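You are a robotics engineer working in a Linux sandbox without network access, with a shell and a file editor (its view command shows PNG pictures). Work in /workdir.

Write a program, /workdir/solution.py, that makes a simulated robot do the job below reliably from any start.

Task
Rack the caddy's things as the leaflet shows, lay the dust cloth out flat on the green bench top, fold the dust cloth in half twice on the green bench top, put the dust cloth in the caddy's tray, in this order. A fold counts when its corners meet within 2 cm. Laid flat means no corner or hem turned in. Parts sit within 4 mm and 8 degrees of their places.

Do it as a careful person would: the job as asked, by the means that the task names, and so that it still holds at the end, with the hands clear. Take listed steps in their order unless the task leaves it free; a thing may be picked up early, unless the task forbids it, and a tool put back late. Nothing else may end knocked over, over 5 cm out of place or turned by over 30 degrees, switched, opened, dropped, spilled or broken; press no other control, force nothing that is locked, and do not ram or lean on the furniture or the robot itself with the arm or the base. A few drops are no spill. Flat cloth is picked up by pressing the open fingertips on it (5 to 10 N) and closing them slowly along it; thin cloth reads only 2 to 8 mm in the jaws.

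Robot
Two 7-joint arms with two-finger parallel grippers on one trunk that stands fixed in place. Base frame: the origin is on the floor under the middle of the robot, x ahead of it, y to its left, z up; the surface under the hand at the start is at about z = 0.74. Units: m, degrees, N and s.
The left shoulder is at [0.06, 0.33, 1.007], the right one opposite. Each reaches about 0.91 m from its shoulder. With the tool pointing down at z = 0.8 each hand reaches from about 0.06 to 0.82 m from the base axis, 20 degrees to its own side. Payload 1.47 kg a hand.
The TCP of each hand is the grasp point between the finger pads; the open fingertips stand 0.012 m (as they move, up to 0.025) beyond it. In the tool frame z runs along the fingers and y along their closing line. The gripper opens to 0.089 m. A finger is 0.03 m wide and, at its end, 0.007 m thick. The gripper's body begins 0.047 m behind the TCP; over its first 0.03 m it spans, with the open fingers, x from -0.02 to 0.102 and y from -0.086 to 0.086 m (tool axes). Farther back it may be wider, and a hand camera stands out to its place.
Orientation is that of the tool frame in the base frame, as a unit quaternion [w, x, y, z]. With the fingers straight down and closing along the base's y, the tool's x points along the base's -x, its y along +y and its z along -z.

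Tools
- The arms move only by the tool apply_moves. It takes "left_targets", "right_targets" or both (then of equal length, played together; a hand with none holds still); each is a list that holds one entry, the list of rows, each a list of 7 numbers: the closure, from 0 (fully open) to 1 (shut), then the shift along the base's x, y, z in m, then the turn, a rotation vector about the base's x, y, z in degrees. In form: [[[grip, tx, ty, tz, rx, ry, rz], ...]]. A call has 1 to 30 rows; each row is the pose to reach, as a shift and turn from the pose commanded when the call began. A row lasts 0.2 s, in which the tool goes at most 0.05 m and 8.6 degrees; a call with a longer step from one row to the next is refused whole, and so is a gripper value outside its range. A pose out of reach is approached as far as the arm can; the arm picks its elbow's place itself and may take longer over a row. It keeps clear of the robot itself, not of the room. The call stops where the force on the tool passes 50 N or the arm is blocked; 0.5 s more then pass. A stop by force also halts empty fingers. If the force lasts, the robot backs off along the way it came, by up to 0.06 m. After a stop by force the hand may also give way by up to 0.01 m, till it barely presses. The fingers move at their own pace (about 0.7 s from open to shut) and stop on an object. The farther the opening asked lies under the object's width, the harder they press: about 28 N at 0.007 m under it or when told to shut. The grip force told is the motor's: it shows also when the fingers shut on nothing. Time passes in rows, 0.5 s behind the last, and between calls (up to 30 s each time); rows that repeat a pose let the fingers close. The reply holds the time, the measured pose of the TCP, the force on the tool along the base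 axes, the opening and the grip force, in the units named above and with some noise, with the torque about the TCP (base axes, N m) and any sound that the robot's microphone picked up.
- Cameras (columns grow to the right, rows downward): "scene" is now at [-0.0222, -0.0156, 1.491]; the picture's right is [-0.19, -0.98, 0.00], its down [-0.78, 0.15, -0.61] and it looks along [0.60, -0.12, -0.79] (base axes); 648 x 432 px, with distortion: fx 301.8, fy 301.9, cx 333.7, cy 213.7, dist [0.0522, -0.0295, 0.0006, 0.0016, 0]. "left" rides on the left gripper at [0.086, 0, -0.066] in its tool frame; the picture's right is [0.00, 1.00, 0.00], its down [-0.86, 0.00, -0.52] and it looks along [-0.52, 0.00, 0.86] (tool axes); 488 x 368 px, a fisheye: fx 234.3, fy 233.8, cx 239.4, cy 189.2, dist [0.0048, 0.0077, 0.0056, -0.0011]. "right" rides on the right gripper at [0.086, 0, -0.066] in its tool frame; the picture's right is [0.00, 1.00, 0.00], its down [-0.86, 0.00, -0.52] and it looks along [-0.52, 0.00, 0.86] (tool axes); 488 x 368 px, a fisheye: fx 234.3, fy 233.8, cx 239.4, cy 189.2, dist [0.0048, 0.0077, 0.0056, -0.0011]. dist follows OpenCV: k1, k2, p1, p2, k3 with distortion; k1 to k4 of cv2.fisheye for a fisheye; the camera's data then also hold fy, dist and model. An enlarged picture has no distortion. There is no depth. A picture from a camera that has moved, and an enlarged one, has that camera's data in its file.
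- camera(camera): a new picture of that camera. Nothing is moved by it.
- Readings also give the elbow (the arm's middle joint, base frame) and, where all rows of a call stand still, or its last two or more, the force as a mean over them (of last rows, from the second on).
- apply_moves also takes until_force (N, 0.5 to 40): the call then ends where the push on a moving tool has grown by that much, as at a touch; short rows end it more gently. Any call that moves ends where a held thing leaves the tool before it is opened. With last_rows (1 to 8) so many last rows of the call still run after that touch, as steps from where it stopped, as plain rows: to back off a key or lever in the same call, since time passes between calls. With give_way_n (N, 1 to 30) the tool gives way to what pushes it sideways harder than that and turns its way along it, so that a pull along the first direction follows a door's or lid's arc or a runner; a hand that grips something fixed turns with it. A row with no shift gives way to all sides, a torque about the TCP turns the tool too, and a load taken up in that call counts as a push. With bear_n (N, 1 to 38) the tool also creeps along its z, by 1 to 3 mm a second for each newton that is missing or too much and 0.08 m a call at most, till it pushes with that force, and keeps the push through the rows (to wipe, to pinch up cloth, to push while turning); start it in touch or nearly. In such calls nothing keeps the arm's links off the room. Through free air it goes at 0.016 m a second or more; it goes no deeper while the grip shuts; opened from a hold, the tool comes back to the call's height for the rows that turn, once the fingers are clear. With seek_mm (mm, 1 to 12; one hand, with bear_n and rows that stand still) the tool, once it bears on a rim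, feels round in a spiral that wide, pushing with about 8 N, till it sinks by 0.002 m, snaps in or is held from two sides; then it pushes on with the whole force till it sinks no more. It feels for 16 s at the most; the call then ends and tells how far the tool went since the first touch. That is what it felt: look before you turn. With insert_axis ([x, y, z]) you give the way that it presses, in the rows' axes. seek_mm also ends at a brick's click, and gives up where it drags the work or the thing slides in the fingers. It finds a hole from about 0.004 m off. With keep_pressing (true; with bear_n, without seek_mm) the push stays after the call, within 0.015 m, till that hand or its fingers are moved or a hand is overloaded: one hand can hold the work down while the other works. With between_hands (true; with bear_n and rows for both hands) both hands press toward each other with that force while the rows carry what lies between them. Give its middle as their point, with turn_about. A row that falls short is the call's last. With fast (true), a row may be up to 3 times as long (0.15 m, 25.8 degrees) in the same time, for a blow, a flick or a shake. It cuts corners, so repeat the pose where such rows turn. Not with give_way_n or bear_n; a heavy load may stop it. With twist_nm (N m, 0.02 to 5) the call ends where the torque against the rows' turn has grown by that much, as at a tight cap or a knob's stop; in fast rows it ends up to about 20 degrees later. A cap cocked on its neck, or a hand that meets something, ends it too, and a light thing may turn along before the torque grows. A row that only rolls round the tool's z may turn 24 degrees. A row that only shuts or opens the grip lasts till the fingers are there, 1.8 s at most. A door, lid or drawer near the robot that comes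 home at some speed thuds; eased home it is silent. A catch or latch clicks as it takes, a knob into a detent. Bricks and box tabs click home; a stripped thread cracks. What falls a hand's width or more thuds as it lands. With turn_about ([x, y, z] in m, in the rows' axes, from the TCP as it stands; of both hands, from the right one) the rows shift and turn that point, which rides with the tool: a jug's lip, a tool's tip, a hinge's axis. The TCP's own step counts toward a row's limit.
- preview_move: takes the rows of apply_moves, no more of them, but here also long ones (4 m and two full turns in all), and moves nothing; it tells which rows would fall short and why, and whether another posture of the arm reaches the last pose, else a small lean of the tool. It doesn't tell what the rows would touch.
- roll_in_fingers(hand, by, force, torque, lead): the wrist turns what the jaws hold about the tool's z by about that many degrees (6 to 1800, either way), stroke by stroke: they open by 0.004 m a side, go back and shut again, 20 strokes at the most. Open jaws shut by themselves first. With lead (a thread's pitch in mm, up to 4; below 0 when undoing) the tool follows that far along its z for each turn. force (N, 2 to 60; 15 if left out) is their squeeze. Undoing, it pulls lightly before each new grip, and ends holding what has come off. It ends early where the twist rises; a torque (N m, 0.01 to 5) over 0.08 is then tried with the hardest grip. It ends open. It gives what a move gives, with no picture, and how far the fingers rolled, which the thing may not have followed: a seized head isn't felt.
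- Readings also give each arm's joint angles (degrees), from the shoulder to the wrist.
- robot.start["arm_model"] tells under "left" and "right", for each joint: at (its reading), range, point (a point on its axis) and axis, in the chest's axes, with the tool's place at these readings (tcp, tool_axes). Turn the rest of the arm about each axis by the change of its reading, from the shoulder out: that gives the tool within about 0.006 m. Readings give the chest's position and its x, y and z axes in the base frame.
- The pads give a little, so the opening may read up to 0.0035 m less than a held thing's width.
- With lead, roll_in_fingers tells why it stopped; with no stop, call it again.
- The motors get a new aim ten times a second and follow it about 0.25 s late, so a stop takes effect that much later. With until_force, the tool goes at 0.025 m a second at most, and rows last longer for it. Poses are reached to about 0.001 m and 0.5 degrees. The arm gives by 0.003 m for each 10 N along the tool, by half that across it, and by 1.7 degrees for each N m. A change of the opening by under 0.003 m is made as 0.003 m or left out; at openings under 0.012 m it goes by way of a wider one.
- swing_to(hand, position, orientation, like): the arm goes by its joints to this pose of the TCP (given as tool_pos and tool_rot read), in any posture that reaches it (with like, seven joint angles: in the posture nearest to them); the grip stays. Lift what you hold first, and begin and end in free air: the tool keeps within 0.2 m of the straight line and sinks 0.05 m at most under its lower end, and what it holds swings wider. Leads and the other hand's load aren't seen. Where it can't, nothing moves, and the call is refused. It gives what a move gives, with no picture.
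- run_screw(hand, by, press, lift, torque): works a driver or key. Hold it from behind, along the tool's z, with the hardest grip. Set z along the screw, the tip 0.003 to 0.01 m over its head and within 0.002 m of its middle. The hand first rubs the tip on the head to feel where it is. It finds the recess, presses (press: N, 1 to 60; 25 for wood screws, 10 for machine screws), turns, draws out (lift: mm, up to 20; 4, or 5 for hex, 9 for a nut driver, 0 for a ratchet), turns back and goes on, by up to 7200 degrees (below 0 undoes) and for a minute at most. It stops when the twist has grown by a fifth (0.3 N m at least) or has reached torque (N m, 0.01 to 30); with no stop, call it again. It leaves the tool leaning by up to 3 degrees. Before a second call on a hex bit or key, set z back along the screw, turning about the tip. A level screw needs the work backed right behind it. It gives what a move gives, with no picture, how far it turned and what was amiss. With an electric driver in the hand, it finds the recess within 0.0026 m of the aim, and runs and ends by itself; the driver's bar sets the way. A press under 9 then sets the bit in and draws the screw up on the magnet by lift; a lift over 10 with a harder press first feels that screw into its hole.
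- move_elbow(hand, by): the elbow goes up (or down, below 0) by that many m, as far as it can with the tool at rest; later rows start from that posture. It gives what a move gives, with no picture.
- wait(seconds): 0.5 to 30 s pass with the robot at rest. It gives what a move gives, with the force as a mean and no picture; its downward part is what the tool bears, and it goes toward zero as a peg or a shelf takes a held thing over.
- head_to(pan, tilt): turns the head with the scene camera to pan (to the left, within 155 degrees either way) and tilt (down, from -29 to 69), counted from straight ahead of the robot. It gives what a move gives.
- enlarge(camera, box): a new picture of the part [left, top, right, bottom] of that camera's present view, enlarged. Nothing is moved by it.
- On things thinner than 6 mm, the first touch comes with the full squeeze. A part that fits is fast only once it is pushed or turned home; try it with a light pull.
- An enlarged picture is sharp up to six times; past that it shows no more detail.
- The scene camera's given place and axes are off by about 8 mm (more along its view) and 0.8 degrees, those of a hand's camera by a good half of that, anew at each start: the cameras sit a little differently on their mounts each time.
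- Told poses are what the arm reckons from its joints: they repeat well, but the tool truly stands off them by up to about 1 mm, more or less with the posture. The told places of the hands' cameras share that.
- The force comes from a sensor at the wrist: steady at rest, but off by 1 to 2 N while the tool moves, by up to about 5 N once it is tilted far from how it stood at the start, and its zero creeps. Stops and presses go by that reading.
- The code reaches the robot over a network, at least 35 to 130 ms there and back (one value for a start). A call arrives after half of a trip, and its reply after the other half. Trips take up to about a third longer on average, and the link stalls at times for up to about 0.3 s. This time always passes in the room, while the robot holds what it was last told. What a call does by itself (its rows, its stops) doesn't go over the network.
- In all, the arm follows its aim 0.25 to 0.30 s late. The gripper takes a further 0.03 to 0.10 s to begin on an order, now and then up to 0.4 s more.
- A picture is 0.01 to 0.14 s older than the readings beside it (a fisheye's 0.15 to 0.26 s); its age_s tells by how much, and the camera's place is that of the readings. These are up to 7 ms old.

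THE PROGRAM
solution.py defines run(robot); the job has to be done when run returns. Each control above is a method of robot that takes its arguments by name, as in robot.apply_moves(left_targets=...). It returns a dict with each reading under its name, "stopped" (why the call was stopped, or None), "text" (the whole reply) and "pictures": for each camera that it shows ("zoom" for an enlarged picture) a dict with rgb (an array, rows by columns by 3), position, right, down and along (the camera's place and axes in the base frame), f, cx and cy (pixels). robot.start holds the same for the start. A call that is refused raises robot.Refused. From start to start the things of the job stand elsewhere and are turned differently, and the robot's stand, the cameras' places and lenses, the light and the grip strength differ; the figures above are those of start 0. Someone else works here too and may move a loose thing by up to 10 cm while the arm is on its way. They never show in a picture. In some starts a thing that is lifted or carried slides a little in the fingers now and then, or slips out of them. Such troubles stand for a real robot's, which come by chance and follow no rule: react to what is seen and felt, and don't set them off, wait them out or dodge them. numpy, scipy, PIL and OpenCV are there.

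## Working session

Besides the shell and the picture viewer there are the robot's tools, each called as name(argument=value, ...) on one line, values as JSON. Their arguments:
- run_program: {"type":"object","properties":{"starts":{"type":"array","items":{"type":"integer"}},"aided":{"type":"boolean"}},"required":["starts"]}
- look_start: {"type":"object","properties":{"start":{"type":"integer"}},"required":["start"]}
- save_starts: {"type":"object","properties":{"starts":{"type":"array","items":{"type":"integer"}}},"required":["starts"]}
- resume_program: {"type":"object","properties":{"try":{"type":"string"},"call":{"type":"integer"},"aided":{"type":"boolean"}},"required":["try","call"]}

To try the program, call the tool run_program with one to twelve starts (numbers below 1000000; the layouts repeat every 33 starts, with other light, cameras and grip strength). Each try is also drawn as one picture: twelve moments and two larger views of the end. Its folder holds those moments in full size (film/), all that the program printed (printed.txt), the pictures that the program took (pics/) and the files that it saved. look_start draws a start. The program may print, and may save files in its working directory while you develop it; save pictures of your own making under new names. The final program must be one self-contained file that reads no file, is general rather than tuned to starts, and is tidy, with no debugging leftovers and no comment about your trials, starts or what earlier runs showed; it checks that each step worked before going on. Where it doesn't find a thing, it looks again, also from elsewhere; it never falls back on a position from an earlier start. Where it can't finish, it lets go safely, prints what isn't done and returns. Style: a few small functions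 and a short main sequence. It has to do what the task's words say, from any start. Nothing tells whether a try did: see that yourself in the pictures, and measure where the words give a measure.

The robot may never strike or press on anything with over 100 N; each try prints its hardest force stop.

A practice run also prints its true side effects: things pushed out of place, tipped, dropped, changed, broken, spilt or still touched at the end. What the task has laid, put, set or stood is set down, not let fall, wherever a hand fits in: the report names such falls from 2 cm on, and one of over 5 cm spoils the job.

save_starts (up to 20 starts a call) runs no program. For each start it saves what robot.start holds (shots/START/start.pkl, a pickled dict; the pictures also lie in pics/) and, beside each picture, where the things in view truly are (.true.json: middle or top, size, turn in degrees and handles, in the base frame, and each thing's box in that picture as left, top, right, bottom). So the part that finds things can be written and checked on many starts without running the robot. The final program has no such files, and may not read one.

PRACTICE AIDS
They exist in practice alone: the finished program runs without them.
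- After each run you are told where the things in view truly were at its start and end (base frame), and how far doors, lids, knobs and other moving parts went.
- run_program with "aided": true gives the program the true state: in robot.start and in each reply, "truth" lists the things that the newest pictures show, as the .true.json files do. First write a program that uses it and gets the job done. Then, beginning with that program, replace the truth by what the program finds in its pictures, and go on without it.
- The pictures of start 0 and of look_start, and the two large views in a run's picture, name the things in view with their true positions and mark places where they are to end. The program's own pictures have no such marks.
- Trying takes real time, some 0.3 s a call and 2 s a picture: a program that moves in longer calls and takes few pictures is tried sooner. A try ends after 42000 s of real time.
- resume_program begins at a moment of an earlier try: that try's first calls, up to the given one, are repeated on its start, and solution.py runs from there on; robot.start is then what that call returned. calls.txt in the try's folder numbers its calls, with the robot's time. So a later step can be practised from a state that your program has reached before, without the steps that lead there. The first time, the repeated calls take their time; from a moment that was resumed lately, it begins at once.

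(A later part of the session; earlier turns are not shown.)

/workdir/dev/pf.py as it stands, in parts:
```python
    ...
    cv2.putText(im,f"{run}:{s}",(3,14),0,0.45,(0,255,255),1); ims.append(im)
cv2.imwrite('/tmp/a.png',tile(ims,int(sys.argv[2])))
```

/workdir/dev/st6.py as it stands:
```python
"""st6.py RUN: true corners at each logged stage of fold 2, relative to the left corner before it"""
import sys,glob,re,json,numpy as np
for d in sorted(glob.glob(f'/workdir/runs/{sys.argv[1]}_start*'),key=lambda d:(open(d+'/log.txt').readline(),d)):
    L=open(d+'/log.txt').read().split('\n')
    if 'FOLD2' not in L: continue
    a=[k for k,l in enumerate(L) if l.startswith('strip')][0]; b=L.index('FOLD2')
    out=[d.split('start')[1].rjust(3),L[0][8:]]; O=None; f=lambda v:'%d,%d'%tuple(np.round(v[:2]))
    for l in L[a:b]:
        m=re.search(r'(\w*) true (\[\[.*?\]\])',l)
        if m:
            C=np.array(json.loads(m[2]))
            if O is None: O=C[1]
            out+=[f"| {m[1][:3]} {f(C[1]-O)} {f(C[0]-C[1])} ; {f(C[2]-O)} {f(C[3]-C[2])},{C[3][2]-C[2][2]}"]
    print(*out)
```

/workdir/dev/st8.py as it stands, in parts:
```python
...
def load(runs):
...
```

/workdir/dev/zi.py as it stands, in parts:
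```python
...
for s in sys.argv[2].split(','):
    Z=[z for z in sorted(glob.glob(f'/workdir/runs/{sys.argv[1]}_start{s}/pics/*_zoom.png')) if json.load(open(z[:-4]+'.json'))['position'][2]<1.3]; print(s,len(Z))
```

run_program(starts=[58,79,84,21,60,63,64,71,73,74,75,76], aided=true)

```text
start 58: the program ran to its end; ended at 528 s after 274 calls; force stops 0; side effects: none; picture: runs/029_start58/film.png
truly, at the start (base frame, m): blue tester pot middle [0.608, -0.199, 0.774], turned -99.0 degrees; green tester pot middle [0.753, -0.222, 0.774], turned -99.0 degrees; red tester pot middle [0.73, -0.366, 0.774], turned -99.0 degrees; roller sleeve middle [0.658, -0.355, 0.796], turned 171.0 degrees; roller sleeve middle [0.586, -0.343, 0.796], turned 171.0 degrees; yellow edging tape middle [0.709, -0.289, 0.758], turned 171.0 degrees; purple edging tape middle [0.629, -0.276, 0.758], turned 171.0 degrees; sanding sponge middle [0.68, -0.21, 0.783], turned 81.0 degrees; dust cloth middle [0.714, 0.413, 0.757], its own corners [[0.841, 0.505, 0.745], [0.631, 0.528, 0.745], [0.577, 0.331, 0.755], [0.802, 0.299, 0.745]], 43% lying open; green bench top top [0.821, 0.03, 0.74], turned -90.0 degrees; caddy's tray top [0.669, -0.282, 0.746], turned 171.0 degrees; paint caddy middle [0.66, -0.339, 0.775], turned 171.0 degrees
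truly, at the end (base frame, m): blue tester pot middle [0.708, -0.443, 0.774], turned -10.0 degrees; green tester pot middle [0.638, -0.432, 0.774], turned -16.0 degrees; red tester pot middle [0.568, -0.42, 0.774], turned -56.0 degrees; roller sleeve middle [0.717, -0.501, 0.816], turned 172.0 degrees; roller sleeve middle [0.541, -0.472, 0.816], turned 174.0 degrees; yellow edging tape middle [0.663, -0.493, 0.778], turned 141.0 degrees; purple edging tape middle [0.663, -0.493, 0.802], turned 160.0 degrees; sanding sponge middle [0.6, -0.483, 0.783], turned -9.0 degrees; dust cloth middle [0.662, -0.272, 0.757], its own corners [[0.595, -0.193, 0.747], [0.593, -0.202, 0.749], [0.597, -0.192, 0.748], [0.605, -0.187, 0.75]], 23% lying open; green bench top top [0.821, 0.03, 0.74], turned -90.0 degrees; caddy's tray top [0.662, -0.286, 0.746], turned 171.0 degrees

start 79: the program ran to its end; ended at 523 s after 272 calls; force stops 0; side effects: none; picture: runs/029_start79/film.png
truly, at the start (base frame, m): blue tester pot middle [0.576, -0.315, 0.774], turned -71.0 degrees; green tester pot middle [0.714, -0.267, 0.774], turned -71.0 degrees; red tester pot middle [0.762, -0.405, 0.774], turned -71.0 degrees; roller sleeve middle [0.693, -0.429, 0.796], turned -161.0 degrees; roller sleeve middle [0.624, -0.453, 0.796], turned -161.0 degrees; yellow edging tape middle [0.707, -0.347, 0.758], turned -161.0 degrees; purple edging tape middle [0.631, -0.373, 0.758], turned -161.0 degrees; sanding sponge middle [0.645, -0.291, 0.783], turned 109.0 degrees; dust cloth middle [0.717, 0.252, 0.757], its own corners [[0.839, 0.35, 0.745], [0.629, 0.364, 0.745], [0.583, 0.165, 0.755], [0.81, 0.142, 0.745]], 43% lying open; green bench top top [0.821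, -0.02, 0.74], turned -90.0 degrees; caddy's tray top [0.669, -0.36, 0.746], turned -161.0 degrees; cloth tray middle [0.717, 0.25, 0.748], turned -95.0 degrees
truly, at the end (base frame, m): blue tester pot middle [0.782, -0.484, 0.774], turned 10.0 degrees; green tester pot middle [0.714, -0.506, 0.774], turned 4.0 degrees; red tester pot middle [0.645, -0.527, 0.774], turned -28.0 degrees; roller sleeve middle [0.817, -0.53, 0.816], turned -175.0 degrees; roller sleeve middle [0.646, -0.586, 0.816], turned -162.0 degrees; yellow edging tape middle [0.765, -0.549, 0.778], turned 168.0 degrees; purple edging tape middle [0.765, -0.549, 0.802], turned -171.0 degrees; sanding sponge middle [0.703, -0.569, 0.783], turned 17.0 degrees; dust cloth middle [0.68, -0.359, 0.756], its own corners [[0.726, -0.263, 0.747], [0.715, -0.266, 0.749], [0.719, -0.265, 0.749], [0.722, -0.268, 0.751]], 24% lying open; green bench top top [0.821, -0.02, 0.74], turned -90.0 degrees; caddy's tray top [0.668, -0.365, 0.746], turned -162.0 degrees

start 84: the program ran to its end; ended at 506 s after 264 calls; force stops 0; side effects: none; picture: runs/029_start84/film.png
truly, at the start (base frame, m): blue tester pot middle [0.545, -0.002, 0.774], turned -88.0 degrees; green tester pot middle [0.69, 0.004, 0.774], turned -88.0 degrees; red tester pot middle [0.697, -0.142, 0.774], turned -88.0 degrees; roller sleeve middle [0.624, -0.145, 0.796], turned -178.0 degrees; roller sleeve middle [0.551, -0.148, 0.796], turned -178.0 degrees; yellow edging tape middle [0.661, -0.07, 0.758], turned -178.0 degrees; purple edging tape middle [0.58, -0.074, 0.758], turned -178.0 degrees; sanding sponge middle [0.618, 0.001, 0.783], turned 92.0 degrees; dust cloth middle [0.691,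 0.281, 0.757], its own corners [[0.827, 0.358, 0.745], [0.621, 0.404, 0.745], [0.546, 0.215, 0.755], [0.766, 0.158, 0.745]], 42% lying open; green bench top top [0.821, 0.03, 0.74], turned -90.0 degrees; caddy's tray top [0.621, -0.072, 0.746], turned -178.0 degrees
truly, at the end (base frame, m): blue tester pot middle [0.701, -0.218, 0.774], turned 0.0 degrees; green tester pot middle [0.629, -0.225, 0.774], turned 1.0 degrees; red tester pot middle [0.56, -0.231, 0.774], turned -44.0 degrees; roller sleeve middle [0.546, -0.288, 0.816], turned -172.0 degrees; roller sleeve middle [0.724, -0.271, 0.816], turned -177.0 degrees; yellow edging tape middle [0.67, -0.278, 0.778], turned 158.0 degrees; purple edging tape middle [0.67, -0.277, 0.802], turned -178.0 degrees; sanding sponge middle [0.606, -0.284, 0.783], turned 5.0 degrees; dust cloth middle [0.611, -0.069, 0.753], its own corners [[0.525, -0.002, 0.747], [0.527, -0.01, 0.749], [0.522, -0.016, 0.751], [0.524, -0.016, 0.755]], 26% lying open; green bench top top [0.821, 0.03, 0.74], turned -90.0 degrees; caddy's tray top [0.617, -0.077, 0.746], turned -175.0 degrees

start 21: the program ran to its end; ended at 574 s after 301 calls; force stops 0; side effects: none; picture: runs/029_start21/film.png
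truly, at the start (base frame, m): blue tester pot middle [0.635, -0.641, 0.774], turned 32.0 degrees; green tester pot middle [0.556, -0.518, 0.774], turned 32.0 degrees; red tester pot middle [0.68, -0.44, 0.774], turned 32.0 degrees; roller sleeve middle [0.719, -0.501, 0.796], turned -58.0 degrees; roller sleeve middle [0.758, -0.563, 0.796], turned -58.0 degrees; yellow edging tape middle [0.636, -0.506, 0.758], turned -58.0 degrees; purple edging tape middle [0.679, -0.574, 0.758], turned -58.0 degrees; sanding sponge middle [0.595, -0.579, 0.783], turned -148.0 degrees; dust cloth middle [0.609, 0.321, 0.757], its own corners [[0.723, 0.427, 0.745], [0.513, 0.425, 0.745], [0.482, 0.224, 0.755], [0.71, 0.219, 0.745]], 42% lying open; green bench top top [0.771, -0.02, 0.74], turned -90.0 degrees; caddy's tray top [0.657, -0.54, 0.746], turned -58.0 degrees
truly, at the end (base frame, m): blue tester pot middle [0.735, -0.408, 0.774], turned -53.0 degrees; green tester pot middle [0.773, -0.469, 0.774], turned -44.0 degrees; red tester pot middle [0.811, -0.53, 0.774], turned 7.0 degrees; roller sleeve middle [0.774, -0.362, 0.816], turned -49.0 degrees; roller sleeve middle [0.869, -0.516, 0.816], turned -51.0 degrees; yellow edging tape middle [0.803, -0.408, 0.778], turned -2.0 degrees; purple edging tape middle [0.802, -0.408, 0.802], turned -46.0 degrees; sanding sponge middle [0.836, -0.464, 0.783], turned -58.0 degrees; dust cloth middle [0.664, -0.531, 0.753], its own corners [[0.675, -0.421, 0.747], [0.669, -0.426, 0.749], [0.672, -0.423, 0.75], [0.68, -0.431, 0.752]], 25% lying open; green bench top top [0.771, -0.02, 0.74], turned -90.0 degrees; caddy's tray top [0.65, -0.547, 0.746], turned -58.0 degrees

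start 60: the program ran to its end; ended at 232 s after 154 calls; force stops 0; side effects: none; picture: runs/029_start60/film.png
truly, at the start (base frame, m): blue tester pot middle [0.552, -0.232, 0.774], turned -120.0 degrees; green tester pot middle [0.679, -0.304, 0.774], turned -120.0 degrees; red tester pot middle [0.607, -0.431, 0.774], turned -120.0 degrees; roller sleeve middle [0.543, -0.395, 0.796], turned 150.0 degrees; roller sleeve middle [0.48, -0.359, 0.796], turned 150.0 degrees; yellow edging tape middle [0.614, -0.351, 0.758], turned 150.0 degrees; purple edging tape middle [0.544, -0.311, 0.758], turned 150.0 degrees; sanding sponge middle [0.615, -0.268, 0.783], turned 60.0 degrees; dust cloth middle [0.653, 0.314, 0.757], its own corners [[0.779, 0.406, 0.745], [0.569, 0.428, 0.745], [0.516, 0.231, 0.755], [0.742, 0.2, 0.745]], 43% lying open; green bench top top [0.671, -0.02, 0.74], turned -90.0 degrees; caddy's tray top [0.579, -0.331, 0.746], turned 150.0 degrees; paint caddy middle [0.551, -0.381, 0.775], turned 150.0 degrees
truly, at the end (base frame, m): blue tester pot middle [0.552, -0.232, 0.774], turned -120.0 degrees; green tester pot middle [0.679, -0.304, 0.774], turned -120.0 degrees; red tester pot middle [0.607, -0.431, 0.774], turned -120.0 degrees; roller sleeve middle [0.543, -0.395, 0.796], turned 150.0 degrees; roller sleeve middle [0.48, -0.359, 0.796], turned 150.0 degrees; yellow edging tape middle [0.641, -0.385, 0.758], turned 150.0 degrees; purple edging tape middle [0.544, -0.311, 0.758], turned 150.0 degrees; sanding sponge middle [0.615, -0.268, 0.783], turned 60.0 degrees; dust cloth middle [0.653, 0.314, 0.757], its own corners [[0.779, 0.406, 0.745], [0.569, 0.428, 0.745], [0.516, 0.231, 0.755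], [0.742, 0.2, 0.745]], 43% lying open; green bench top top [0.671, -0.02, 0.74], turned -90.0 degrees; caddy's tray top [0.579, -0.331, 0.746], turned 150.0 degrees

start 63: the program ran to its end; ended at 519 s after 273 calls; force stops 0; side effects: none; picture: runs/029_start63/film.png
truly, at the start (base frame, m): blue tester pot middle [0.819, -0.493, 0.774], turned 131.0 degrees; green tester pot middle [0.709, -0.59, 0.774], turned 131.0 degrees; red tester pot middle [0.613, -0.48, 0.774], turned 131.0 degrees; roller sleeve middle [0.668, -0.432, 0.796], turned 41.0 degrees; roller sleeve middle [0.723, -0.384, 0.796], turned 41.0 degrees; yellow edging tape middle [0.686, -0.513, 0.758], turned 41.0 degrees; purple edging tape middle [0.746, -0.46, 0.758], turned 41.0 degrees; sanding sponge middle [0.764, -0.542, 0.783], turned -49.0 degrees; dust cloth middle [0.573, 0.283, 0.757], its own corners [[0.652, 0.418, 0.745], [0.451, 0.356, 0.745], [0.479, 0.154, 0.755], [0.698, 0.213, 0.745]], 43% lying open; green bench top top [0.671, 0.03, 0.74], turned -90.0 degrees; caddy's tray top [0.716, -0.487, 0.746], turned 41.0 degrees; cloth tray middle [0.573, 0.281, 0.748], turned -74.0 degrees
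truly, at the end (base frame, m): blue tester pot middle [0.562, -0.419, 0.774], turned 47.0 degrees; green tester pot middle [0.616, -0.372, 0.774], turned 55.0 degrees; red tester pot middle [0.67, -0.325, 0.774], turned 109.0 degrees; roller sleeve middle [0.648, -0.271, 0.816], turned 43.0 degrees; roller sleeve middle [0.513, -0.39, 0.816], turned 43.0 degrees; yellow edging tape middle [0.552, -0.354, 0.778], turned 95.0 degrees; purple edging tape middle [0.552, -0.354, 0.802], turned 65.0 degrees; sanding sponge middle [0.601, -0.31, 0.783], turned -139.0 degrees; dust cloth middle [0.708, -0.478, 0.755], its own corners [[0.6, -0.476, 0.747], [0.605, -0.48, 0.749], [0.596, -0.472, 0.747], [0.601, -0.473, 0.752]], 24% lying open; green bench top top [0.671, 0.03, 0.74], turned -90.0 degrees; caddy's tray top [0.714, -0.483, 0.746], turned 41.0 degrees

start 64: the program ran to its end; ended at 518 s after 271 calls; force stops 0; side effects: none; picture: runs/029_start64/film.png
truly, at the start (base frame, m): blue tester pot middle [0.532, -0.045, 0.774], turned -59.0 degrees; green tester pot middle [0.657, 0.03, 0.774], turned -59.0 degrees; red tester pot middle [0.733, -0.095, 0.774], turned -59.0 degrees; roller sleeve middle [0.67, -0.132, 0.796], turned -149.0 degrees; roller sleeve middle [0.608, -0.17, 0.796], turned -149.0 degrees; yellow edging tape middle [0.667, -0.049, 0.758], turned -149.0 degrees; purple edging tape middle [0.598, -0.091, 0.758], turned -149.0 degrees; sanding sponge middle [0.595, -0.008, 0.783], turned 121.0 degrees; dust cloth middle [0.641, 0.324, 0.757], its own corners [[0.728, 0.454, 0.745], [0.523, 0.403, 0.745], [0.54, 0.2, 0.755], [0.763, 0.247, 0.745]], 43% lying open; green bench top top [0.771, 0.03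, 0.74], turned -90.0 degrees; caddy's tray top [0.632, -0.07, 0.746], turned -149.0 degrees; paint caddy middle [0.662, -0.119, 0.775], turned -149.0 degrees; cloth tray middle [0.642, 0.322, 0.748], turned -77.0 degrees
truly, at the end (base frame, m): blue tester pot middle [0.762, -0.176, 0.774], turned 20.0 degrees; green tester pot middle [0.697, -0.207, 0.774], turned 13.0 degrees; red tester pot middle [0.632, -0.239, 0.774], turned -13.0 degrees; roller sleeve middle [0.802, -0.218, 0.816], turned -156.0 degrees; roller sleeve middle [0.64, -0.296, 0.816], turned -158.0 degrees; yellow edging tape middle [0.753, -0.242, 0.778], turned 171.0 degrees; purple edging tape middle [0.753, -0.242, 0.802], turned -162.0 degrees; sanding sponge middle [0.694, -0.272, 0.783], turned -154.0 degrees; dust cloth middle [0.64, -0.053, 0.756], its own corners [[0.682, 0.044, 0.747], [0.667, 0.042, 0.749], [0.674, 0.046, 0.749], [0.684, 0.045, 0.749]], 25% lying open; green bench top top [0.771, 0.03, 0.74], turned -90.0 degrees; caddy's tray top [0.633, -0.074, 0.746], turned -154.0 degrees

start 71: the program ran to its end; ended at 624 s after 359 calls; force stops 0; side effects: none; picture: runs/029_start71/film.png
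truly, at the start (base frame, m): blue tester pot middle [0.785, -0.399, 0.774], turned 158.0 degrees; green tester pot middle [0.731, -0.535, 0.774], turned 158.0 degrees; red tester pot middle [0.595, -0.481, 0.774], turned 158.0 degrees; roller sleeve middle [0.622, -0.413, 0.796], turned 68.0 degrees; roller sleeve middle [0.649, -0.345, 0.796], turned 68.0 degrees; yellow edging tape middle [0.675, -0.477, 0.758], turned 68.0 degrees; purple edging tape middle [0.705, -0.403, 0.758], turned 68.0 degrees; sanding sponge middle [0.758, -0.467, 0.783], turned -22.0 degrees; dust cloth middle [0.604, 0.391, 0.757], its own corners [[0.715, 0.502, 0.745], [0.504, 0.492, 0.745], [0.481, 0.29, 0.755], [0.708, 0.293, 0.745]], 42% lying open; green bench top top [0.671, 0.03, 0.74], turned -90.0 degrees; leaflet middle [0.799, 0.004, 0.873], turned -86.0 degrees
truly, at the end (base frame, m): blue tester pot middle [0.519, -0.451, 0.774], turned 67.0 degrees; green tester pot middle [0.545, -0.384, 0.774], turned 78.0 degrees; red tester pot middle [0.572, -0.318, 0.774], turned 39.0 degrees; roller sleeve middle [0.461, -0.447, 0.816], turned 68.0 degrees; roller sleeve middle [0.528, -0.281, 0.816], turned 65.0 degrees; yellow edging tape middle [0.48, -0.397, 0.778], turned 112.0 degrees; purple edging tape middle [0.48, -0.397, 0.802], turned 83.0 degrees; sanding sponge middle [0.505, -0.336, 0.783], turned 68.0 degrees; dust cloth middle [0.696, -0.433, 0.753], its own corners [[0.797, -0.383, 0.747], [0.786, -0.379, 0.749], [0.791, -0.382, 0.75], [0.791, -0.382, 0.752]], 25% lying open; green bench top top [0.671, 0.03, 0.74], turned -90.0 degrees; caddy's tray top [0.683, -0.438, 0.746], turned 68.0 degrees

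start 73: the program ran to its end; ended at 492 s after 269 calls; force stops 0; side effects: none; picture: runs/029_start73/film.png
truly, at the start (base frame, m): blue tester pot middle [0.424, -0.289, 0.774], turned -80.0 degrees; green tester pot middle [0.568, -0.265, 0.774], turned -80.0 degrees; red tester pot middle [0.592, -0.409, 0.774], turned -80.0 degrees; roller sleeve middle [0.52, -0.421, 0.796], turned -170.0 degrees; roller sleeve middle [0.448, -0.433, 0.796], turned -170.0 degrees; yellow edging tape middle [0.547, -0.342, 0.758], turned -170.0 degrees; purple edging tape middle [0.468, -0.355, 0.758], turned -170.0 degrees; sanding sponge middle [0.496, -0.277, 0.783], turned 100.0 degrees; dust cloth middle [0.6, 0.289, 0.757], its own corners [[0.718, 0.391, 0.745], [0.507, 0.397, 0.745], [0.469, 0.197, 0.755], [0.697, 0.183, 0.745]], 42% lying open; green bench top top [0.671, -0.02, 0.74], turned -90.0 degrees; caddy's tray top [0.508, -0.349, 0.746], turned -170.0 degrees; cloth tray middle [0.6, 0.287, 0.748], turned -93.0 degrees; leaflet middle [0.808, -0.07, 0.873], turned -95.0 degrees; paint caddy middle [0.517, -0.405, 0.775], turned -170.0 degrees
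truly, at the end (base frame, m): blue tester pot middle [0.6, -0.483, 0.774], turned 11.0 degrees; green tester pot middle [0.531, -0.494, 0.774], turned -2.0 degrees; red tester pot middle [0.459, -0.507, 0.774], turned -34.0 degrees; roller sleeve middle [0.452, -0.564, 0.816], turned -171.0 degrees; roller sleeve middle [0.627, -0.534, 0.816], turned -171.0 degrees; yellow edging tape middle [0.574, -0.544, 0.778], turned 163.0 degrees; purple edging tape middle [0.574, -0.544, 0.802], turned -176.0 degrees; sanding sponge middle [0.512, -0.555, 0.783], turned -170.0 degrees; dust cloth middle [0.477, -0.334, 0.756], its own corners [[0.386, -0.282, 0.747], [0.388, -0.291, 0.749], [0.389, -0.293, 0.751], [0.393, -0.286, 0.752]], 22% lying open; green bench top top [0.671, -0.02, 0.74], turned -90.0 degrees; caddy's tray top [0.505, -0.349, 0.746], turned -170.0 degrees

start 74: the program ran to its end; ended at 509 s after 257 calls; force stops 0; side effects: none; picture: runs/029_start74/film.png
truly, at the start (base frame, m): blue tester pot middle [0.546, -0.115, 0.774], turned -100.0 degrees; green tester pot middle [0.69, -0.14, 0.774], turned -100.0 degrees; red tester pot middle [0.665, -0.284, 0.774], turned -100.0 degrees; roller sleeve middle [0.593, -0.272, 0.796], turned 170.0 degrees; roller sleeve middle [0.521, -0.259, 0.796], turned 170.0 degrees; yellow edging tape middle [0.645, -0.206, 0.758], turned 170.0 degrees; purple edging tape middle [0.566, -0.193, 0.758], turned 170.0 degrees; sanding sponge middle [0.618, -0.128, 0.783], turned 80.0 degrees; dust cloth middle [0.656, 0.343, 0.757], its own corners [[0.741, 0.474, 0.745], [0.537, 0.421, 0.745], [0.556, 0.218, 0.755], [0.778, 0.268, 0.745]], 42% lying open; green bench top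 top [0.771, -0.02, 0.74], turned -90.0 degrees; caddy's tray top [0.606, -0.2, 0.746], turned 170.0 degrees; paint caddy middle [0.596, -0.256, 0.775], turned 170.0 degrees; cloth tray middle [0.656, 0.341, 0.748], turned -77.0 degrees
truly, at the end (base frame, m): blue tester pot middle [0.649, -0.361, 0.774], turned -11.0 degrees; green tester pot middle [0.58, -0.349, 0.774], turned -17.0 degrees; red tester pot middle [0.51, -0.336, 0.774], turned -50.0 degrees; roller sleeve middle [0.482, -0.388, 0.816], turned 172.0 degrees; roller sleeve middle [0.658, -0.419, 0.816], turned 170.0 degrees; yellow edging tape middle [0.604, -0.411, 0.778], turned 145.0 degrees; purple edging tape middle [0.604, -0.411, 0.802], turned 166.0 degrees; sanding sponge middle [0.541, -0.4, 0.783], turned -10.0 degrees; dust cloth middle [0.605, -0.19, 0.758], its own corners [[0.548, -0.107, 0.753], [0.542, -0.115, 0.755], [0.541, -0.115, 0.757], [0.546, -0.111, 0.76]], 22% lying open; green bench top top [0.771, -0.02, 0.74], turned -90.0 degrees; caddy's tray top [0.606, -0.203, 0.746], turned 170.0 degrees

start 75: the program ran to its end; ended at 469 s after 253 calls; force stops 0; side effects: none; picture: runs/029_start75/film.png
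truly, at the start (base frame, m): blue tester pot middle [0.617, -0.566, 0.774], turned 76.0 degrees; green tester pot middle [0.475, -0.532, 0.774], turned 76.0 degrees; red tester pot middle [0.51, -0.39, 0.774], turned 76.0 degrees; roller sleeve middle [0.581, -0.407, 0.796], turned -14.0 degrees; roller sleeve middle [0.652, -0.424, 0.796], turned -14.0 degrees; yellow edging tape middle [0.525, -0.469, 0.758], turned -14.0 degrees; purple edging tape middle [0.603, -0.488, 0.758], turned -14.0 degrees; sanding sponge middle [0.546, -0.549, 0.783], turned -104.0 degrees; dust cloth middle [0.708, 0.27, 0.757], its own corners [[0.775, 0.411, 0.745], [0.58, 0.331, 0.745], [0.626, 0.133, 0.755], [0.84, 0.212, 0.745]], 43% lying open; green bench top top [0.721, -0.07, 0.74], turned -90.0 degrees; caddy's tray top [0.564, -0.478, 0.746], turned -14.0 degrees; paint caddy middle [0.577, -0.423, 0.775], turned -14.0 degrees; cloth tray middle [0.709, 0.268, 0.748], turned -69.0 degrees
truly, at the end (base frame, m): blue tester pot middle [0.529, -0.325, 0.774], turned -15.0 degrees; green tester pot middle [0.6, -0.342, 0.774], turned -4.0 degrees; red tester pot middle [0.671, -0.36, 0.774], turned 54.0 degrees; roller sleeve middle [0.527, -0.266, 0.816], turned -12.0 degrees; roller sleeve middle [0.701, -0.31, 0.816], turned -11.0 degrees; yellow edging tape middle [0.579, -0.279, 0.778], turned 32.0 degrees; purple edging tape middle [0.58, -0.278, 0.802], turned 3.0 degrees; sanding sponge middle [0.643, -0.295, 0.783], turned -14.0 degrees; dust cloth middle [0.552, -0.473, 0.754], its own corners [[0.493, -0.38, 0.747], [0.495, -0.386, 0.749], [0.493, -0.387, 0.75], [0.517, -0.382, 0.754]], 24% lying open; green bench top top [0.721, -0.07, 0.74], turned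 -90.0 degrees; caddy's tray top [0.564, -0.484, 0.746], turned -14.0 degrees

start 76: the program ran to its end; ended at 514 s after 265 calls; force stops 0; side effects: none; picture: runs/029_start76/film.png
truly, at the start (base frame, m): blue tester pot middle [0.452, -0.516, 0.774], turned -1.0 degrees; green tester pot middle [0.454, -0.37, 0.774], turned -1.0 degrees; red tester pot middle [0.6, -0.372, 0.774], turned -1.0 degrees; roller sleeve middle [0.599, -0.445, 0.796], turned -91.0 degrees; roller sleeve middle [0.598, -0.518, 0.796], turned -91.0 degrees; yellow edging tape middle [0.527, -0.404, 0.758], turned -91.0 degrees; purple edging tape middle [0.526, -0.484, 0.758], turned -91.0 degrees; sanding sponge middle [0.453, -0.443, 0.783], turned 179.0 degrees; dust cloth middle [0.587, 0.28, 0.757], its own corners [[0.711, 0.376, 0.745], [0.501, 0.393, 0.745], [0.452, 0.195, 0.755], [0.678, 0.169, 0.745]], 42% lying open; green bench top top [0.721, -0.02, 0.74], turned -90.0 degrees; caddy's tray top [0.526, -0.444, 0.746], turned -91.0 degrees; paint caddy middle [0.583, -0.445, 0.775], turned -91.0 degrees; cloth tray middle [0.587, 0.278, 0.748], turned -96.0 degrees; leaflet middle [0.862, -0.042, 0.873], turned -93.0 degrees
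truly, at the end (base frame, m): blue tester pot middle [0.677, -0.38, 0.774], turned -84.0 degrees; green tester pot middle [0.675, -0.452, 0.774], turned -84.0 degrees; red tester pot middle [0.673, -0.524, 0.774], turned -24.0 degrees; roller sleeve middle [0.733, -0.363, 0.816], turned -94.0 degrees; roller sleeve middle [0.727, -0.543, 0.816], turned -94.0 degrees; yellow edging tape middle [0.732, -0.418, 0.778], turned -44.0 degrees; purple edging tape middle [0.733, -0.418, 0.802], turned -74.0 degrees; sanding sponge middle [0.729, -0.484, 0.783], turned -92.0 degrees; dust cloth middle [0.51, -0.431, 0.754], its own corners [[0.437, -0.353, 0.747], [0.437, -0.36, 0.749], [0.437, -0.362, 0.75], [0.442, -0.356, 0.755]], 24% lying open; green bench top top [0.721, -0.02, 0.74], turned -90.0 degrees; caddy's tray top [0.527, -0.446, 0.746], turned -92.0 degrees
```

```bash
cd /workdir; dev/py br.py 029 | grep "==" | cut -c1-200; dev/py st8.py 029; dev/py st6.py 029; head -30 runs/029_start60/log.txt | cut -c1-260
```

```text
== 58(25) A0 take8 ~ nudged lay d80 d11 
== 60(27) A0 take16 ~ !LOST t=44.5 r:[0.5101, -0.5256, 0.8379] [16.0, 0.0, -0.0] F[0.5, 0.0,  !FAILED in rack_things not all things could be racked !Stopped, because not all things could be racked. No
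== 73(7) A0 take9 ~ !LOST t=128.6 r:[0.4511, -0.5636, 0.9137] [9.0, 0.0, 0.0] F[0.0, -0.2,  lay d81 d12 
== 64(31) A1 take8 lay d83 d13 
== 75(9) A1 take8 lay d79 d11 
== 84(18) A1 take8 lay d81 d11 
== 63(30) B0 take8 lay d87 d13 
== 74(8) B0 take8 lay d83 d13 
== 79(13) B0 take8 lay d100 d14 d13 
== 21(21) B1 take9 !PUT BACK t=148.9 r:[0.6909, -0.4535, 0.8248] [-58.0, 0.0, -0.0] F[0.1, lay d83 d15 
== 71(5) B1 take14 ~ !LOST t=147.5 r:[0.4915, -0.2826, 0.9144] [69.0, 0.0, -0.0] F[-0.7, -0. ~ !LOST t=164.5 r:[0.4915, -0.2833, 0.9134] [69.0, 0.0, -0.0] F[-0.7, 0.1 ~ !LOST t=181.6 r:[0.4917, -0.283
== 76(10) B1 take8 lay d83 d12 
029/58 A0 S 2,11 4,3 F -4,2 : 2,11 -1,5 11,7 =16 | I -81,72 : 1,9 1,10 8,6 =18 z [1 3 2 5] H19
029/73 A0 S 1,9 2,1 F -1,9 : 2,9 -2,-9 8,6 =21 | I -106,77 : -1,9 0,-3 4,7 =13 z [1 3 5 6] H13
029/64 A1 S 3,14 3,4 F 0,2 : 3,14 -1,7 10,4 =15 | I -90,68 : 5,15 0,8 6,10 =19 z [1 3 5 4] H17
029/75 A1 S 1,8 0,2 F 0,1 : 1,8 -5,-4 8,6 =15 | I -91,76 : -3,6 -2,0 23,11 =26 z [1 3 4 8] H25
029/84 A1 S 3,10 1,4 F 4,8 : 4,10 -10,-8 5,0 =23 | I -88,70 : -1,9 -6,-5 3,0 =17 z [ 1  4  7 11] H16
029/63 B0 S 1,10 2,5 F -2,6 : 2,9 -1,8 7,-2 =9 | I -80,74 : -1,7 -1,13 2,-5 =13 z [1 3 1 6] H12
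029/74 B0 S 2,8 3,4 F -4,2 : 3,8 -3,-6 7,5 =18 | I -77,75 : 4,9 -1,0 5,5 =11 z [ 8 11 12 15] H11
029/79 B0 S 1,10 2,1 F -3,0 : 3,9 -2,-2 8,3 =15 | I -79,73 : 0,11 0,3 5,3 =11 z [1 3 3 6] H12
029/21 B1 S 2,7 3,-3 F -2,3 : 1,7 -2,-4 10,6 =12 | I -92,77 : -1,7 -1,4 11,2 =12 z [1 3 4 6] H13
029/71 B1 S 1,9 -2,2 F 0,5 : 1,9 -2,2 2,1 =9 | I -93,70 : -1,12 0,7 1,-1 =12 z [1 3 4 6] H12
029/76 B1 S 3,8 -1,3 F -3,2 : 3,9 -2,-5 6,5 =16 | I -93,77 : 0,8 0,-1 5,6 =11 z [ 1  3  4 10] H10
A0 F 2 [ 2.  10.  -1.5 -2.   9.5  6.5 18.5] [0.  1.  0.5 7.  1.5 0.5 2.1]
A0 I 2 [ 0.   9.   0.5  3.5  6.   6.5 15.6] [1.  0.  0.5 6.5 2.  0.5 2.9]
A1 F 3 [ 2.7 10.7 -5.3 -1.7  7.7  3.3 17.5] [1.2 2.5 3.7 6.3 2.1 2.5 3.9]
A1 I 3 [ 0.3 10.  -2.7  1.  10.7  7.  20.7] [3.4 3.7 2.5 5.4 8.8 5.  3.7]
B0 F 3 [ 2.7  8.7 -2.   0.   7.3  2.  14.2] [0.5 0.5 0.8 5.9 0.5 2.9 3.6]
B0 I 3 [ 1.   9.  -0.7  5.3  4.   1.  11.8] [2.2 1.6 0.5 5.6 1.4 4.3 1. ]
B1 F 3 [ 1.7  8.3 -2.  -2.3  6.   4.  12.6] [0.9 0.9 0.  3.1 3.3 2.2 2.9]
B1 I 3 [-0.7  9.  -0.3  3.3  5.7  2.3 11.7] [0.5 2.2 0.5 3.3 4.1 2.9 0.7]
 58 A0 | pee 0,0 2,11 ; -39,-332 4,3,-3 | pee 0,2 2,11 ; 14,3 5,0,-4 |  -4,2 2,11 ; -5,7 11,7,-1
 73 A0 | pee 0,0 1,9 ; -37,-332 2,1,-2 | pee 4,9 2,9 ; 16,-3 4,4,-3 |  -1,9 2,9 ; -3,0 8,6,-2
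 64 A1 | pee 0,0 3,14 ; -38,-329 3,4,-3 | pee 0,2 3,14 ; 16,-2 5,2,-4 |  0,2 3,14 ; -1,9 10,4,0
 75 A1 | pee 0,0 1,8 ; -40,-334 0,2,-4 | pee 1,2 0,7 ; 13,-9 6,4,-3 |  0,1 1,8 ; -5,-3 8,6,1
 84 A1 | pee 0,0 3,10 ; -43,-332 1,4,-5 | pee 4,8 4,10 ; 10,-10 3,2,-1 |  4,8 4,10 ; -6,0 5,0,2
 63 B0 | pee 0,0 1,10 ; -40,-335 2,5,-3 | pee 1,5 2,10 ; 15,2 4,1,-2 |  -2,6 2,9 ; -3,14 7,-2,4
 74 B0 | pee 0,0 2,8 ; -43,-333 3,4,-1 | pee -1,2 3,8 ; 8,-6 6,3,-5 |  -4,2 3,8 ; -7,-4 7,5,-2
 79 B0 | pee 0,0 1,10 ; -42,-330 2,1,-2 | pee -2,0 2,9 ; 9,-4 6,3,-4 |  -3,0 3,9 ; -5,-2 8,3,0
 21 B1 | pee 0,0 2,7 ; -36,-330 3,-3,-1 | pee 1,3 2,7 ; 15,-6 7,7,-5 |  -2,3 1,7 ; -4,-1 10,6,2
 71 B1 | pee 0,0 1,9 ; -38,-333 -2,2,-7 | pee 3,5 1,8 ; 15,-2 2,3,0 |  0,5 1,9 ; -2,7 2,1,2
 76 B1 | pee 0,0 3,8 ; -40,-333 -1,3,-2 | pee 0,2 3,9 ; 12,-8 4,3,-2 |  -3,2 3,9 ; -5,-3 6,5,0
VARIANT A0
mount [ 1.4181  0.889  -6.586   1.5543  4.4097  2.3122]
survey t 27.5 racked 0 loose 8 [  0.5785  -0.3305 150.6833]
  cerr [-0.5  0.5] 0.7 items bl(73,-72) gr(-73,-73) pu(40,0) re(-74,73) ro(-1,73) ro(72,74) sa(0,-73) ye(-40,0)
take yellow tape True t=37.4 r:[0.6135, -0.351, 0.7556] [45.0, -0.0, -0.0] F[0.6, 0.4, 0.0] T[-0.05, 0.08, -0.01] w0.0465 g16.8 
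STOPPED stopped in row 13 (right hand): the held thing left the tool; the commanded pose is now the measured one
LOST t=44.5 r:[0.5101, -0.5256, 0.8379] [16.0, 0.0, -0.0] F[0.5, 0.0, -0.1] T[0.0, 0.07, 0.0] w0.0419 g0.0 
survey t 48.7 racked 0 loose 8 [  0.5783  -0.3311 150.6217]
  cerr [-0.7 -0.1] 0.6 items bl(73,-72) gr(-73,-73) pu(40,0) re(-74,73) ro(-1,73) ro(72,74) sa(0,-73) ye(-81,16)
take yellow tape False t=57.6 r:[0.6393, -0.382, 0.8894] [10.0, 0.0, -0.0] F[0.6, 0.0, -0.2] T[0.01, 0.09, 0.0] w0.0617 g0.1 
survey t 59.4 racked 0 loose 8 [  0.5778  -0.3307 150.666 ]
  cerr [-1.2  0.3] 0.7 items bl(73,-72) gr(-73,-73) pu(40,0) re(-74,73) ro(-1,73) ro(72,74) sa(0,-73) ye(-81,16)
take yellow tape False t=68.6 r:[0.6401, -0.3838, 0.8895] [10.0, 0.0, -0.0] F[0.8, 0.4, 0.1] T[-0.06, 0.12, 0.0] w0.0617 g0.0 
survey t 70.4 racked 0 loose 8 [  0.5786  -0.3304 150.6642]
  cerr [-0.4  0.6] 0.7 items bl(73,-72) gr(-73,-73) pu(40,0) re(-74,73) ro(-1,73) ro(72,74) sa(0,-73) ye(-81,16)
take yellow tape False t=79.5 r:[0.6399, -0.3843, 0.8892] [5.0, 0.0, 0.0] F[0.2, 0.0, 0.2] T[0.0, 0.03, 0.0] w0.0617 g0.0 
survey t 82.0 racked 0 loose 8 [  0.5785  -0.3305 150.6383]
  cerr [-0.5  0.5] 0.6 items bl(73,-72) gr(-73,-73) pu(40,0) re(-74,73) ro(-1,73) ro(72,74) sa(0,-73) ye(-81,16)
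take yellow tape False t=91.7 r:[0.6402, -0.3835, 0.8877] [10.0, 0.0, -0.0] F[0.5, 0.0, 0.0] T[0.0, 0.07, 0.0] w0.062 g0.0 
survey t 93.5 racked 0 loose 8 [  0.5784  -0.3306 150.6888]
  cerr [-0.6  0.4] 0.7 items bl(73,-72) gr(-73,-73) pu(40,0) re(-74,73) ro(-1,73) ro(72,74) sa(0,-73) ye(-81,16)
take yellow tape False t=103.2 r:[0.6392, -0.3839, 0.8891] [5.0, 0.0, -0.0] F[-0.1, 0.2, -0.3] T[-0.03, 0.0, 0.0] w0.0617 g0.1 
survey t 105.0 racked 0 loose 8 [  0.5779  -0.3303 150.7515]
  cerr [-1.1  0.7] 0.8 items bl(73,-72) gr(-73,-73) pu(40,0) re(-74,73) ro(-1,73) ro(72,74) sa(0,-73) ye(-81,16)
take yellow tape False t=114.2 r:[0.6398, -0.3839, 0.8893] [5.0, -0.0, 0.0] F[0.5, -0.1, 0.0] T[0.01, 0.08, 0.0] w0.0617 g0.0 
survey t 116.7 racked 0 loose 8 [  0.5786  -0.3305 150.6399]
  cerr [-0.4  0.5] 0.6 items bl(73,-72) gr(-73,-73) pu(40,0) re(-74,73) ro(-1,73) ro(72,74) sa(0,-73) ye(-81,16)
take yellow tape False t=126.3 r:[0.6401, -0.3835, 0.8892] [10.0, -0.0, -0.0] F[0.3, 0.0, 0.2] T[-0.01, 0.04, 0.0] w0.0617 g0.1 
survey t 128.1 racked 0 loose 8 [  0.5788  -0.3308 150.6644]
  cerr [-0.2  0.2] 0.7 items bl(73,-72) gr(-73,-73) pu(40,0) re(-74,73) ro(-1,73) ro(72,74) sa(0,-73) ye(-81,16)
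```

```bash
cd /workdir; grep -v "^survey\|cerr" runs/029_start71/log.txt | head -32 | cut -c1-150; grep -A1 "^survey" runs/029_start71/log.txt | grep cerr | sed -n '5,13p' | cut -c1-200; grep -B2 -A3 "PUT BACK" runs/029_start21/log.txt | cut -c1-200
cat > dev/cu.py <<'E'
"""cu.py RUN starts: close-ups of the packet on the bench and in the tray"""
import cv2,numpy as np,glob,sys,json
a=[];b=[]
for s in sys.argv[2].split(','):
    P=[p for p in sorted(glob.glob(f'/workdir/runs/{sys.argv[1]}_start{s}/pics/*_zoom.png')) if json.load(open(p[:-3]+'json'))['f']>550 and cv2.imread(p).shape[1]<600]
    for r,p in zip((a,b),P[-2:]): r.append(cv2.putText(cv2.resize(cv2.imread(p),(320,320),interpolation=cv2.INTER_AREA),s,(4,22),0,.8,(255,255,255),2))
cv2.imwrite('/tmp/a.png',np.vstack([np.hstack(a),np.hstack(b)]))
E
dev/py cu.py 029 75,73,63,74,71,76
```

```text
VARIANT B1
mount [-0.3241 -2.9624 -1.7646  4.3211 -2.2764 -1.5098]
take yellow tape True t=47.7 r:[0.641, -0.4788, 0.7544] [10.0, 0.0, -0.0] F[-0.3, 0.1, 0.3] T[-0.01, -0.03, 0.0] w0.0479 g20.8 
insert ok t=60.6 r:[0.4453, -0.402, 0.774] [54.0, 0.0, -0.0] F[-0.1, -0.3, 0.6] T[0.03, -0.04, -0.01] w0.0479 g21.0 
take purple tape True t=74.1 r:[0.6644, -0.4029, 0.7544] [-5.0, 0.0, 0.0] F[-0.3, 0.1, 0.0] T[-0.02, -0.05, -0.01] w0.0465 g20.8 
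insert ok t=85.5 r:[0.445, -0.402, 0.8125] [14.0, 0.0, -0.0] F[-2.1, -0.5, 1.0] T[-0.03, -0.02, -0.01] w0.0465 g21.1 
take sponge True t=99.3 r:[0.7176, -0.4663, 0.8058] [-20.0, -0.0, 0.0] F[-0.4, -0.3, 0.0] T[0.04, -0.07, -0.01] w0.0185 g13.9 
insert ok t=130.1 r:[0.4708, -0.3413, 0.8056] [69.0, -0.0, -0.0] F[-1.0, -0.6, 0.0] T[0.03, -0.12, 0.0] w0.0185 g13.9 
take sleeve True t=141.1 r:[0.6072, -0.3465, 0.8322] [70.0, 0.0, -0.0] F[-0.4, -0.1, 0.0] T[0.01, -0.06, -0.01] w0.0269 g14.8 
STOPPED stopped in row 6 (right hand): the held thing left the tool; the commanded pose is now the measured one
LOST t=147.5 r:[0.4915, -0.2826, 0.9144] [69.0, 0.0, -0.0] F[-0.7, -0.1, 0.0] T[0.01, -0.1, -0.01] w0.0273 g0.0 
take sleeve True t=158.2 r:[0.605, -0.3423, 0.83] [70.0, -0.0, -0.0] F[-0.8, 0.0, 1.3] T[-0.02, -0.13, -0.02] w0.0269 g5.5 
STOPPED stopped in row 5 (right hand): the held thing left the tool; the commanded pose is now the measured one
LOST t=164.5 r:[0.4915, -0.2833, 0.9134] [69.0, 0.0, -0.0] F[-0.7, 0.1, -0.2] T[-0.02, -0.11, -0.02] w0.0273 g0.2 
take sleeve True t=175.0 r:[0.6021, -0.3383, 0.8311] [70.0, -0.0, 0.0] F[-0.5, 0.3, 0.1] T[-0.05, -0.08, -0.02] w0.0245 g14.9 
STOPPED stopped in row 3 (right hand): the held thing left the tool; the commanded pose is now the measured one
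LOST t=181.6 r:[0.4917, -0.2832, 0.9141] [68.0, 0.0, 0.0] F[-0.4, -0.3, -0.2] T[0.04, -0.07, -0.02] w0.0262 g0.0 
STOPPED stopped in row 1 (right hand): the held thing left the tool; the commanded pose is now the measured one
STOPPED stopped in row 1 (right hand): the held thing left the tool; the commanded pose is now the measured one
take sleeve True t=194.7 r:[0.601, -0.3371, 0.8313] [70.0, -0.0, 0.0] F[-0.8, 0.0, -0.3] T[0.0, -0.08, -0.02] w0.0283 g3.1 
insert ok t=208.8 r:[0.4915, -0.2831, 0.8507] [68.0, -0.0, -0.0] F[-0.7, -1.8, 2.1] T[-0.01, -0.08, -0.02] w0.0347 g21.8 
STOPPED stopped in row 1 (right hand): the held thing left the tool; the commanded pose is now the measured one
STOPPED stopped in row 1 (right hand): the held thing left the tool; the commanded pose is now the measured one
STOPPED stopped in row 1 (right hand): the held thing left the tool; the commanded pose is now the measured one
STOPPED stopped in row 1 (right hand): the held thing left the tool; the commanded pose is now the measured one
take sleeve False t=228.1 r:[0.5821, -0.4154, 0.8898] [70.0, 0.0, 0.0] F[-0.8, -0.4, -0.5] T[0.05, -0.09, -0.02] w0.0493 g0.0 
take sleeve True t=236.8 r:[0.5835, -0.4153, 0.8315] [70.0, 0.0, 0.0] F[-1.9, -0.3, 3.0] T[0.11, -0.05, -0.01] w0.0245 g14.7 
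STOPPED stopped in row 2 (right hand): the held thing left the tool; the commanded pose is now the measured one
STOPPED stopped in row 4 (right hand): the held thing left the tool; the commanded pose is now the measured one
LOST t=243.9 r:[0.425, -0.4509, 0.9144] [69.0, 0.0, 0.0] F[-0.4, -0.5, -0.3] T[0.07, -0.05, -0.02] w0.0273 g0.1 
STOPPED stopped in row 1 (right hand): the held thing left the tool; the commanded pose is now the measured one
STOPPED stopped in row 1 (right hand): the held thing left the tool; the commanded pose is now the measured one
  cerr [-1.7 -0.3] -0.2 items bl(73,-73) gr(-70,-80) pu(-37,205) re(-73,65) ro(-1,72) ro(72,74) sa(30,203) ye(-36,205)
  cerr [-1.5 -0.6] -0.2 items bl(73,-73) gr(-70,-80) pu(-37,205) re(-73,65) ro(-1,72) ro(77,77) sa(30,203) ye(-36,205)
  cerr [-1.4 -0.8] -0.2 items bl(73,-73) gr(-70,-80) pu(-37,205) re(-73,65) ro(-1,72) ro(79,81) sa(30,203) ye(-36,205)
  cerr [-1.  -0.4] -0.2 items bl(73,-73) gr(-70,-80) pu(-37,205) re(-73,65) ro(-1,72) ro(79,82) sa(30,203) ye(-36,205)
  cerr [-1.4 -0.6] -0.2 items bl(73,-73) gr(-70,-80) pu(-37,205) re(-73,65) ro(-1,72) ro(89,203) sa(30,203) ye(-36,205)
  cerr [-2.2 -0.9] -0.2 items bl(73,-73) gr(-70,-80) pu(-37,205) re(-73,65) ro(0,71) ro(89,203) sa(30,203) ye(-36,205)
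  cerr [-2.6 -0.5] -0.2 items bl(73,-73) gr(-70,-80) pu(-37,205) re(-73,65) ro(-10,83) ro(89,203) sa(30,203) ye(-36,205)
  cerr [-1.7 -0.4] -0.3 items bl(73,-73) gr(-70,-80) pu(-37,205) re(-73,65) ro(-91,203) ro(89,203) sa(31,204) ye(-36,205)
  cerr [-3.1 -0.1] -0.3 items bl(-72,148) gr(-70,-80) pu(-37,205) re(-73,65) ro(-91,203) ro(89,203) sa(31,204) ye(-36,205)
  cerr [ 1.8 -1.2] -0.9 items bl(87,-53) gr(-73,-77) pu(-33,204) re(-73,71) ro(4,78) ro(78,84) sa(5,-68) ye(-33,204)
take sponge True t=110.2 r:[0.4507, -0.5802, 0.8055] [-144.0, 0.0, 0.0] F[0.1, -0.1, 0.2] T[0.01, 0.01, -0.01] w0.0188 g16.2 
PUT BACK t=148.9 r:[0.6909, -0.4535, 0.8248] [-58.0, 0.0, -0.0] F[0.1, 0.1, 0.3] T[-0.06, -0.04, -0.01] w0.0188 g16.6 
survey t 170.3 racked 2 loose 6 [  0.5045  -0.5398 -57.5823]
  cerr [ 1.5 -0.8] -0.6 items bl(87,-53) gr(-73,-77) pu(-33,204) re(-73,71) ro(4,78) ro(78,84) sa(7,-69) ye(-33,204)
take sponge True t=180.0 r:[0.4506, -0.5823, 0.806] [-144.0, -0.0, -0.0] F[-0.1, 0.2, 0.5] T[-0.03, -0.02, -0.01] w0.0188 g16.0 
```

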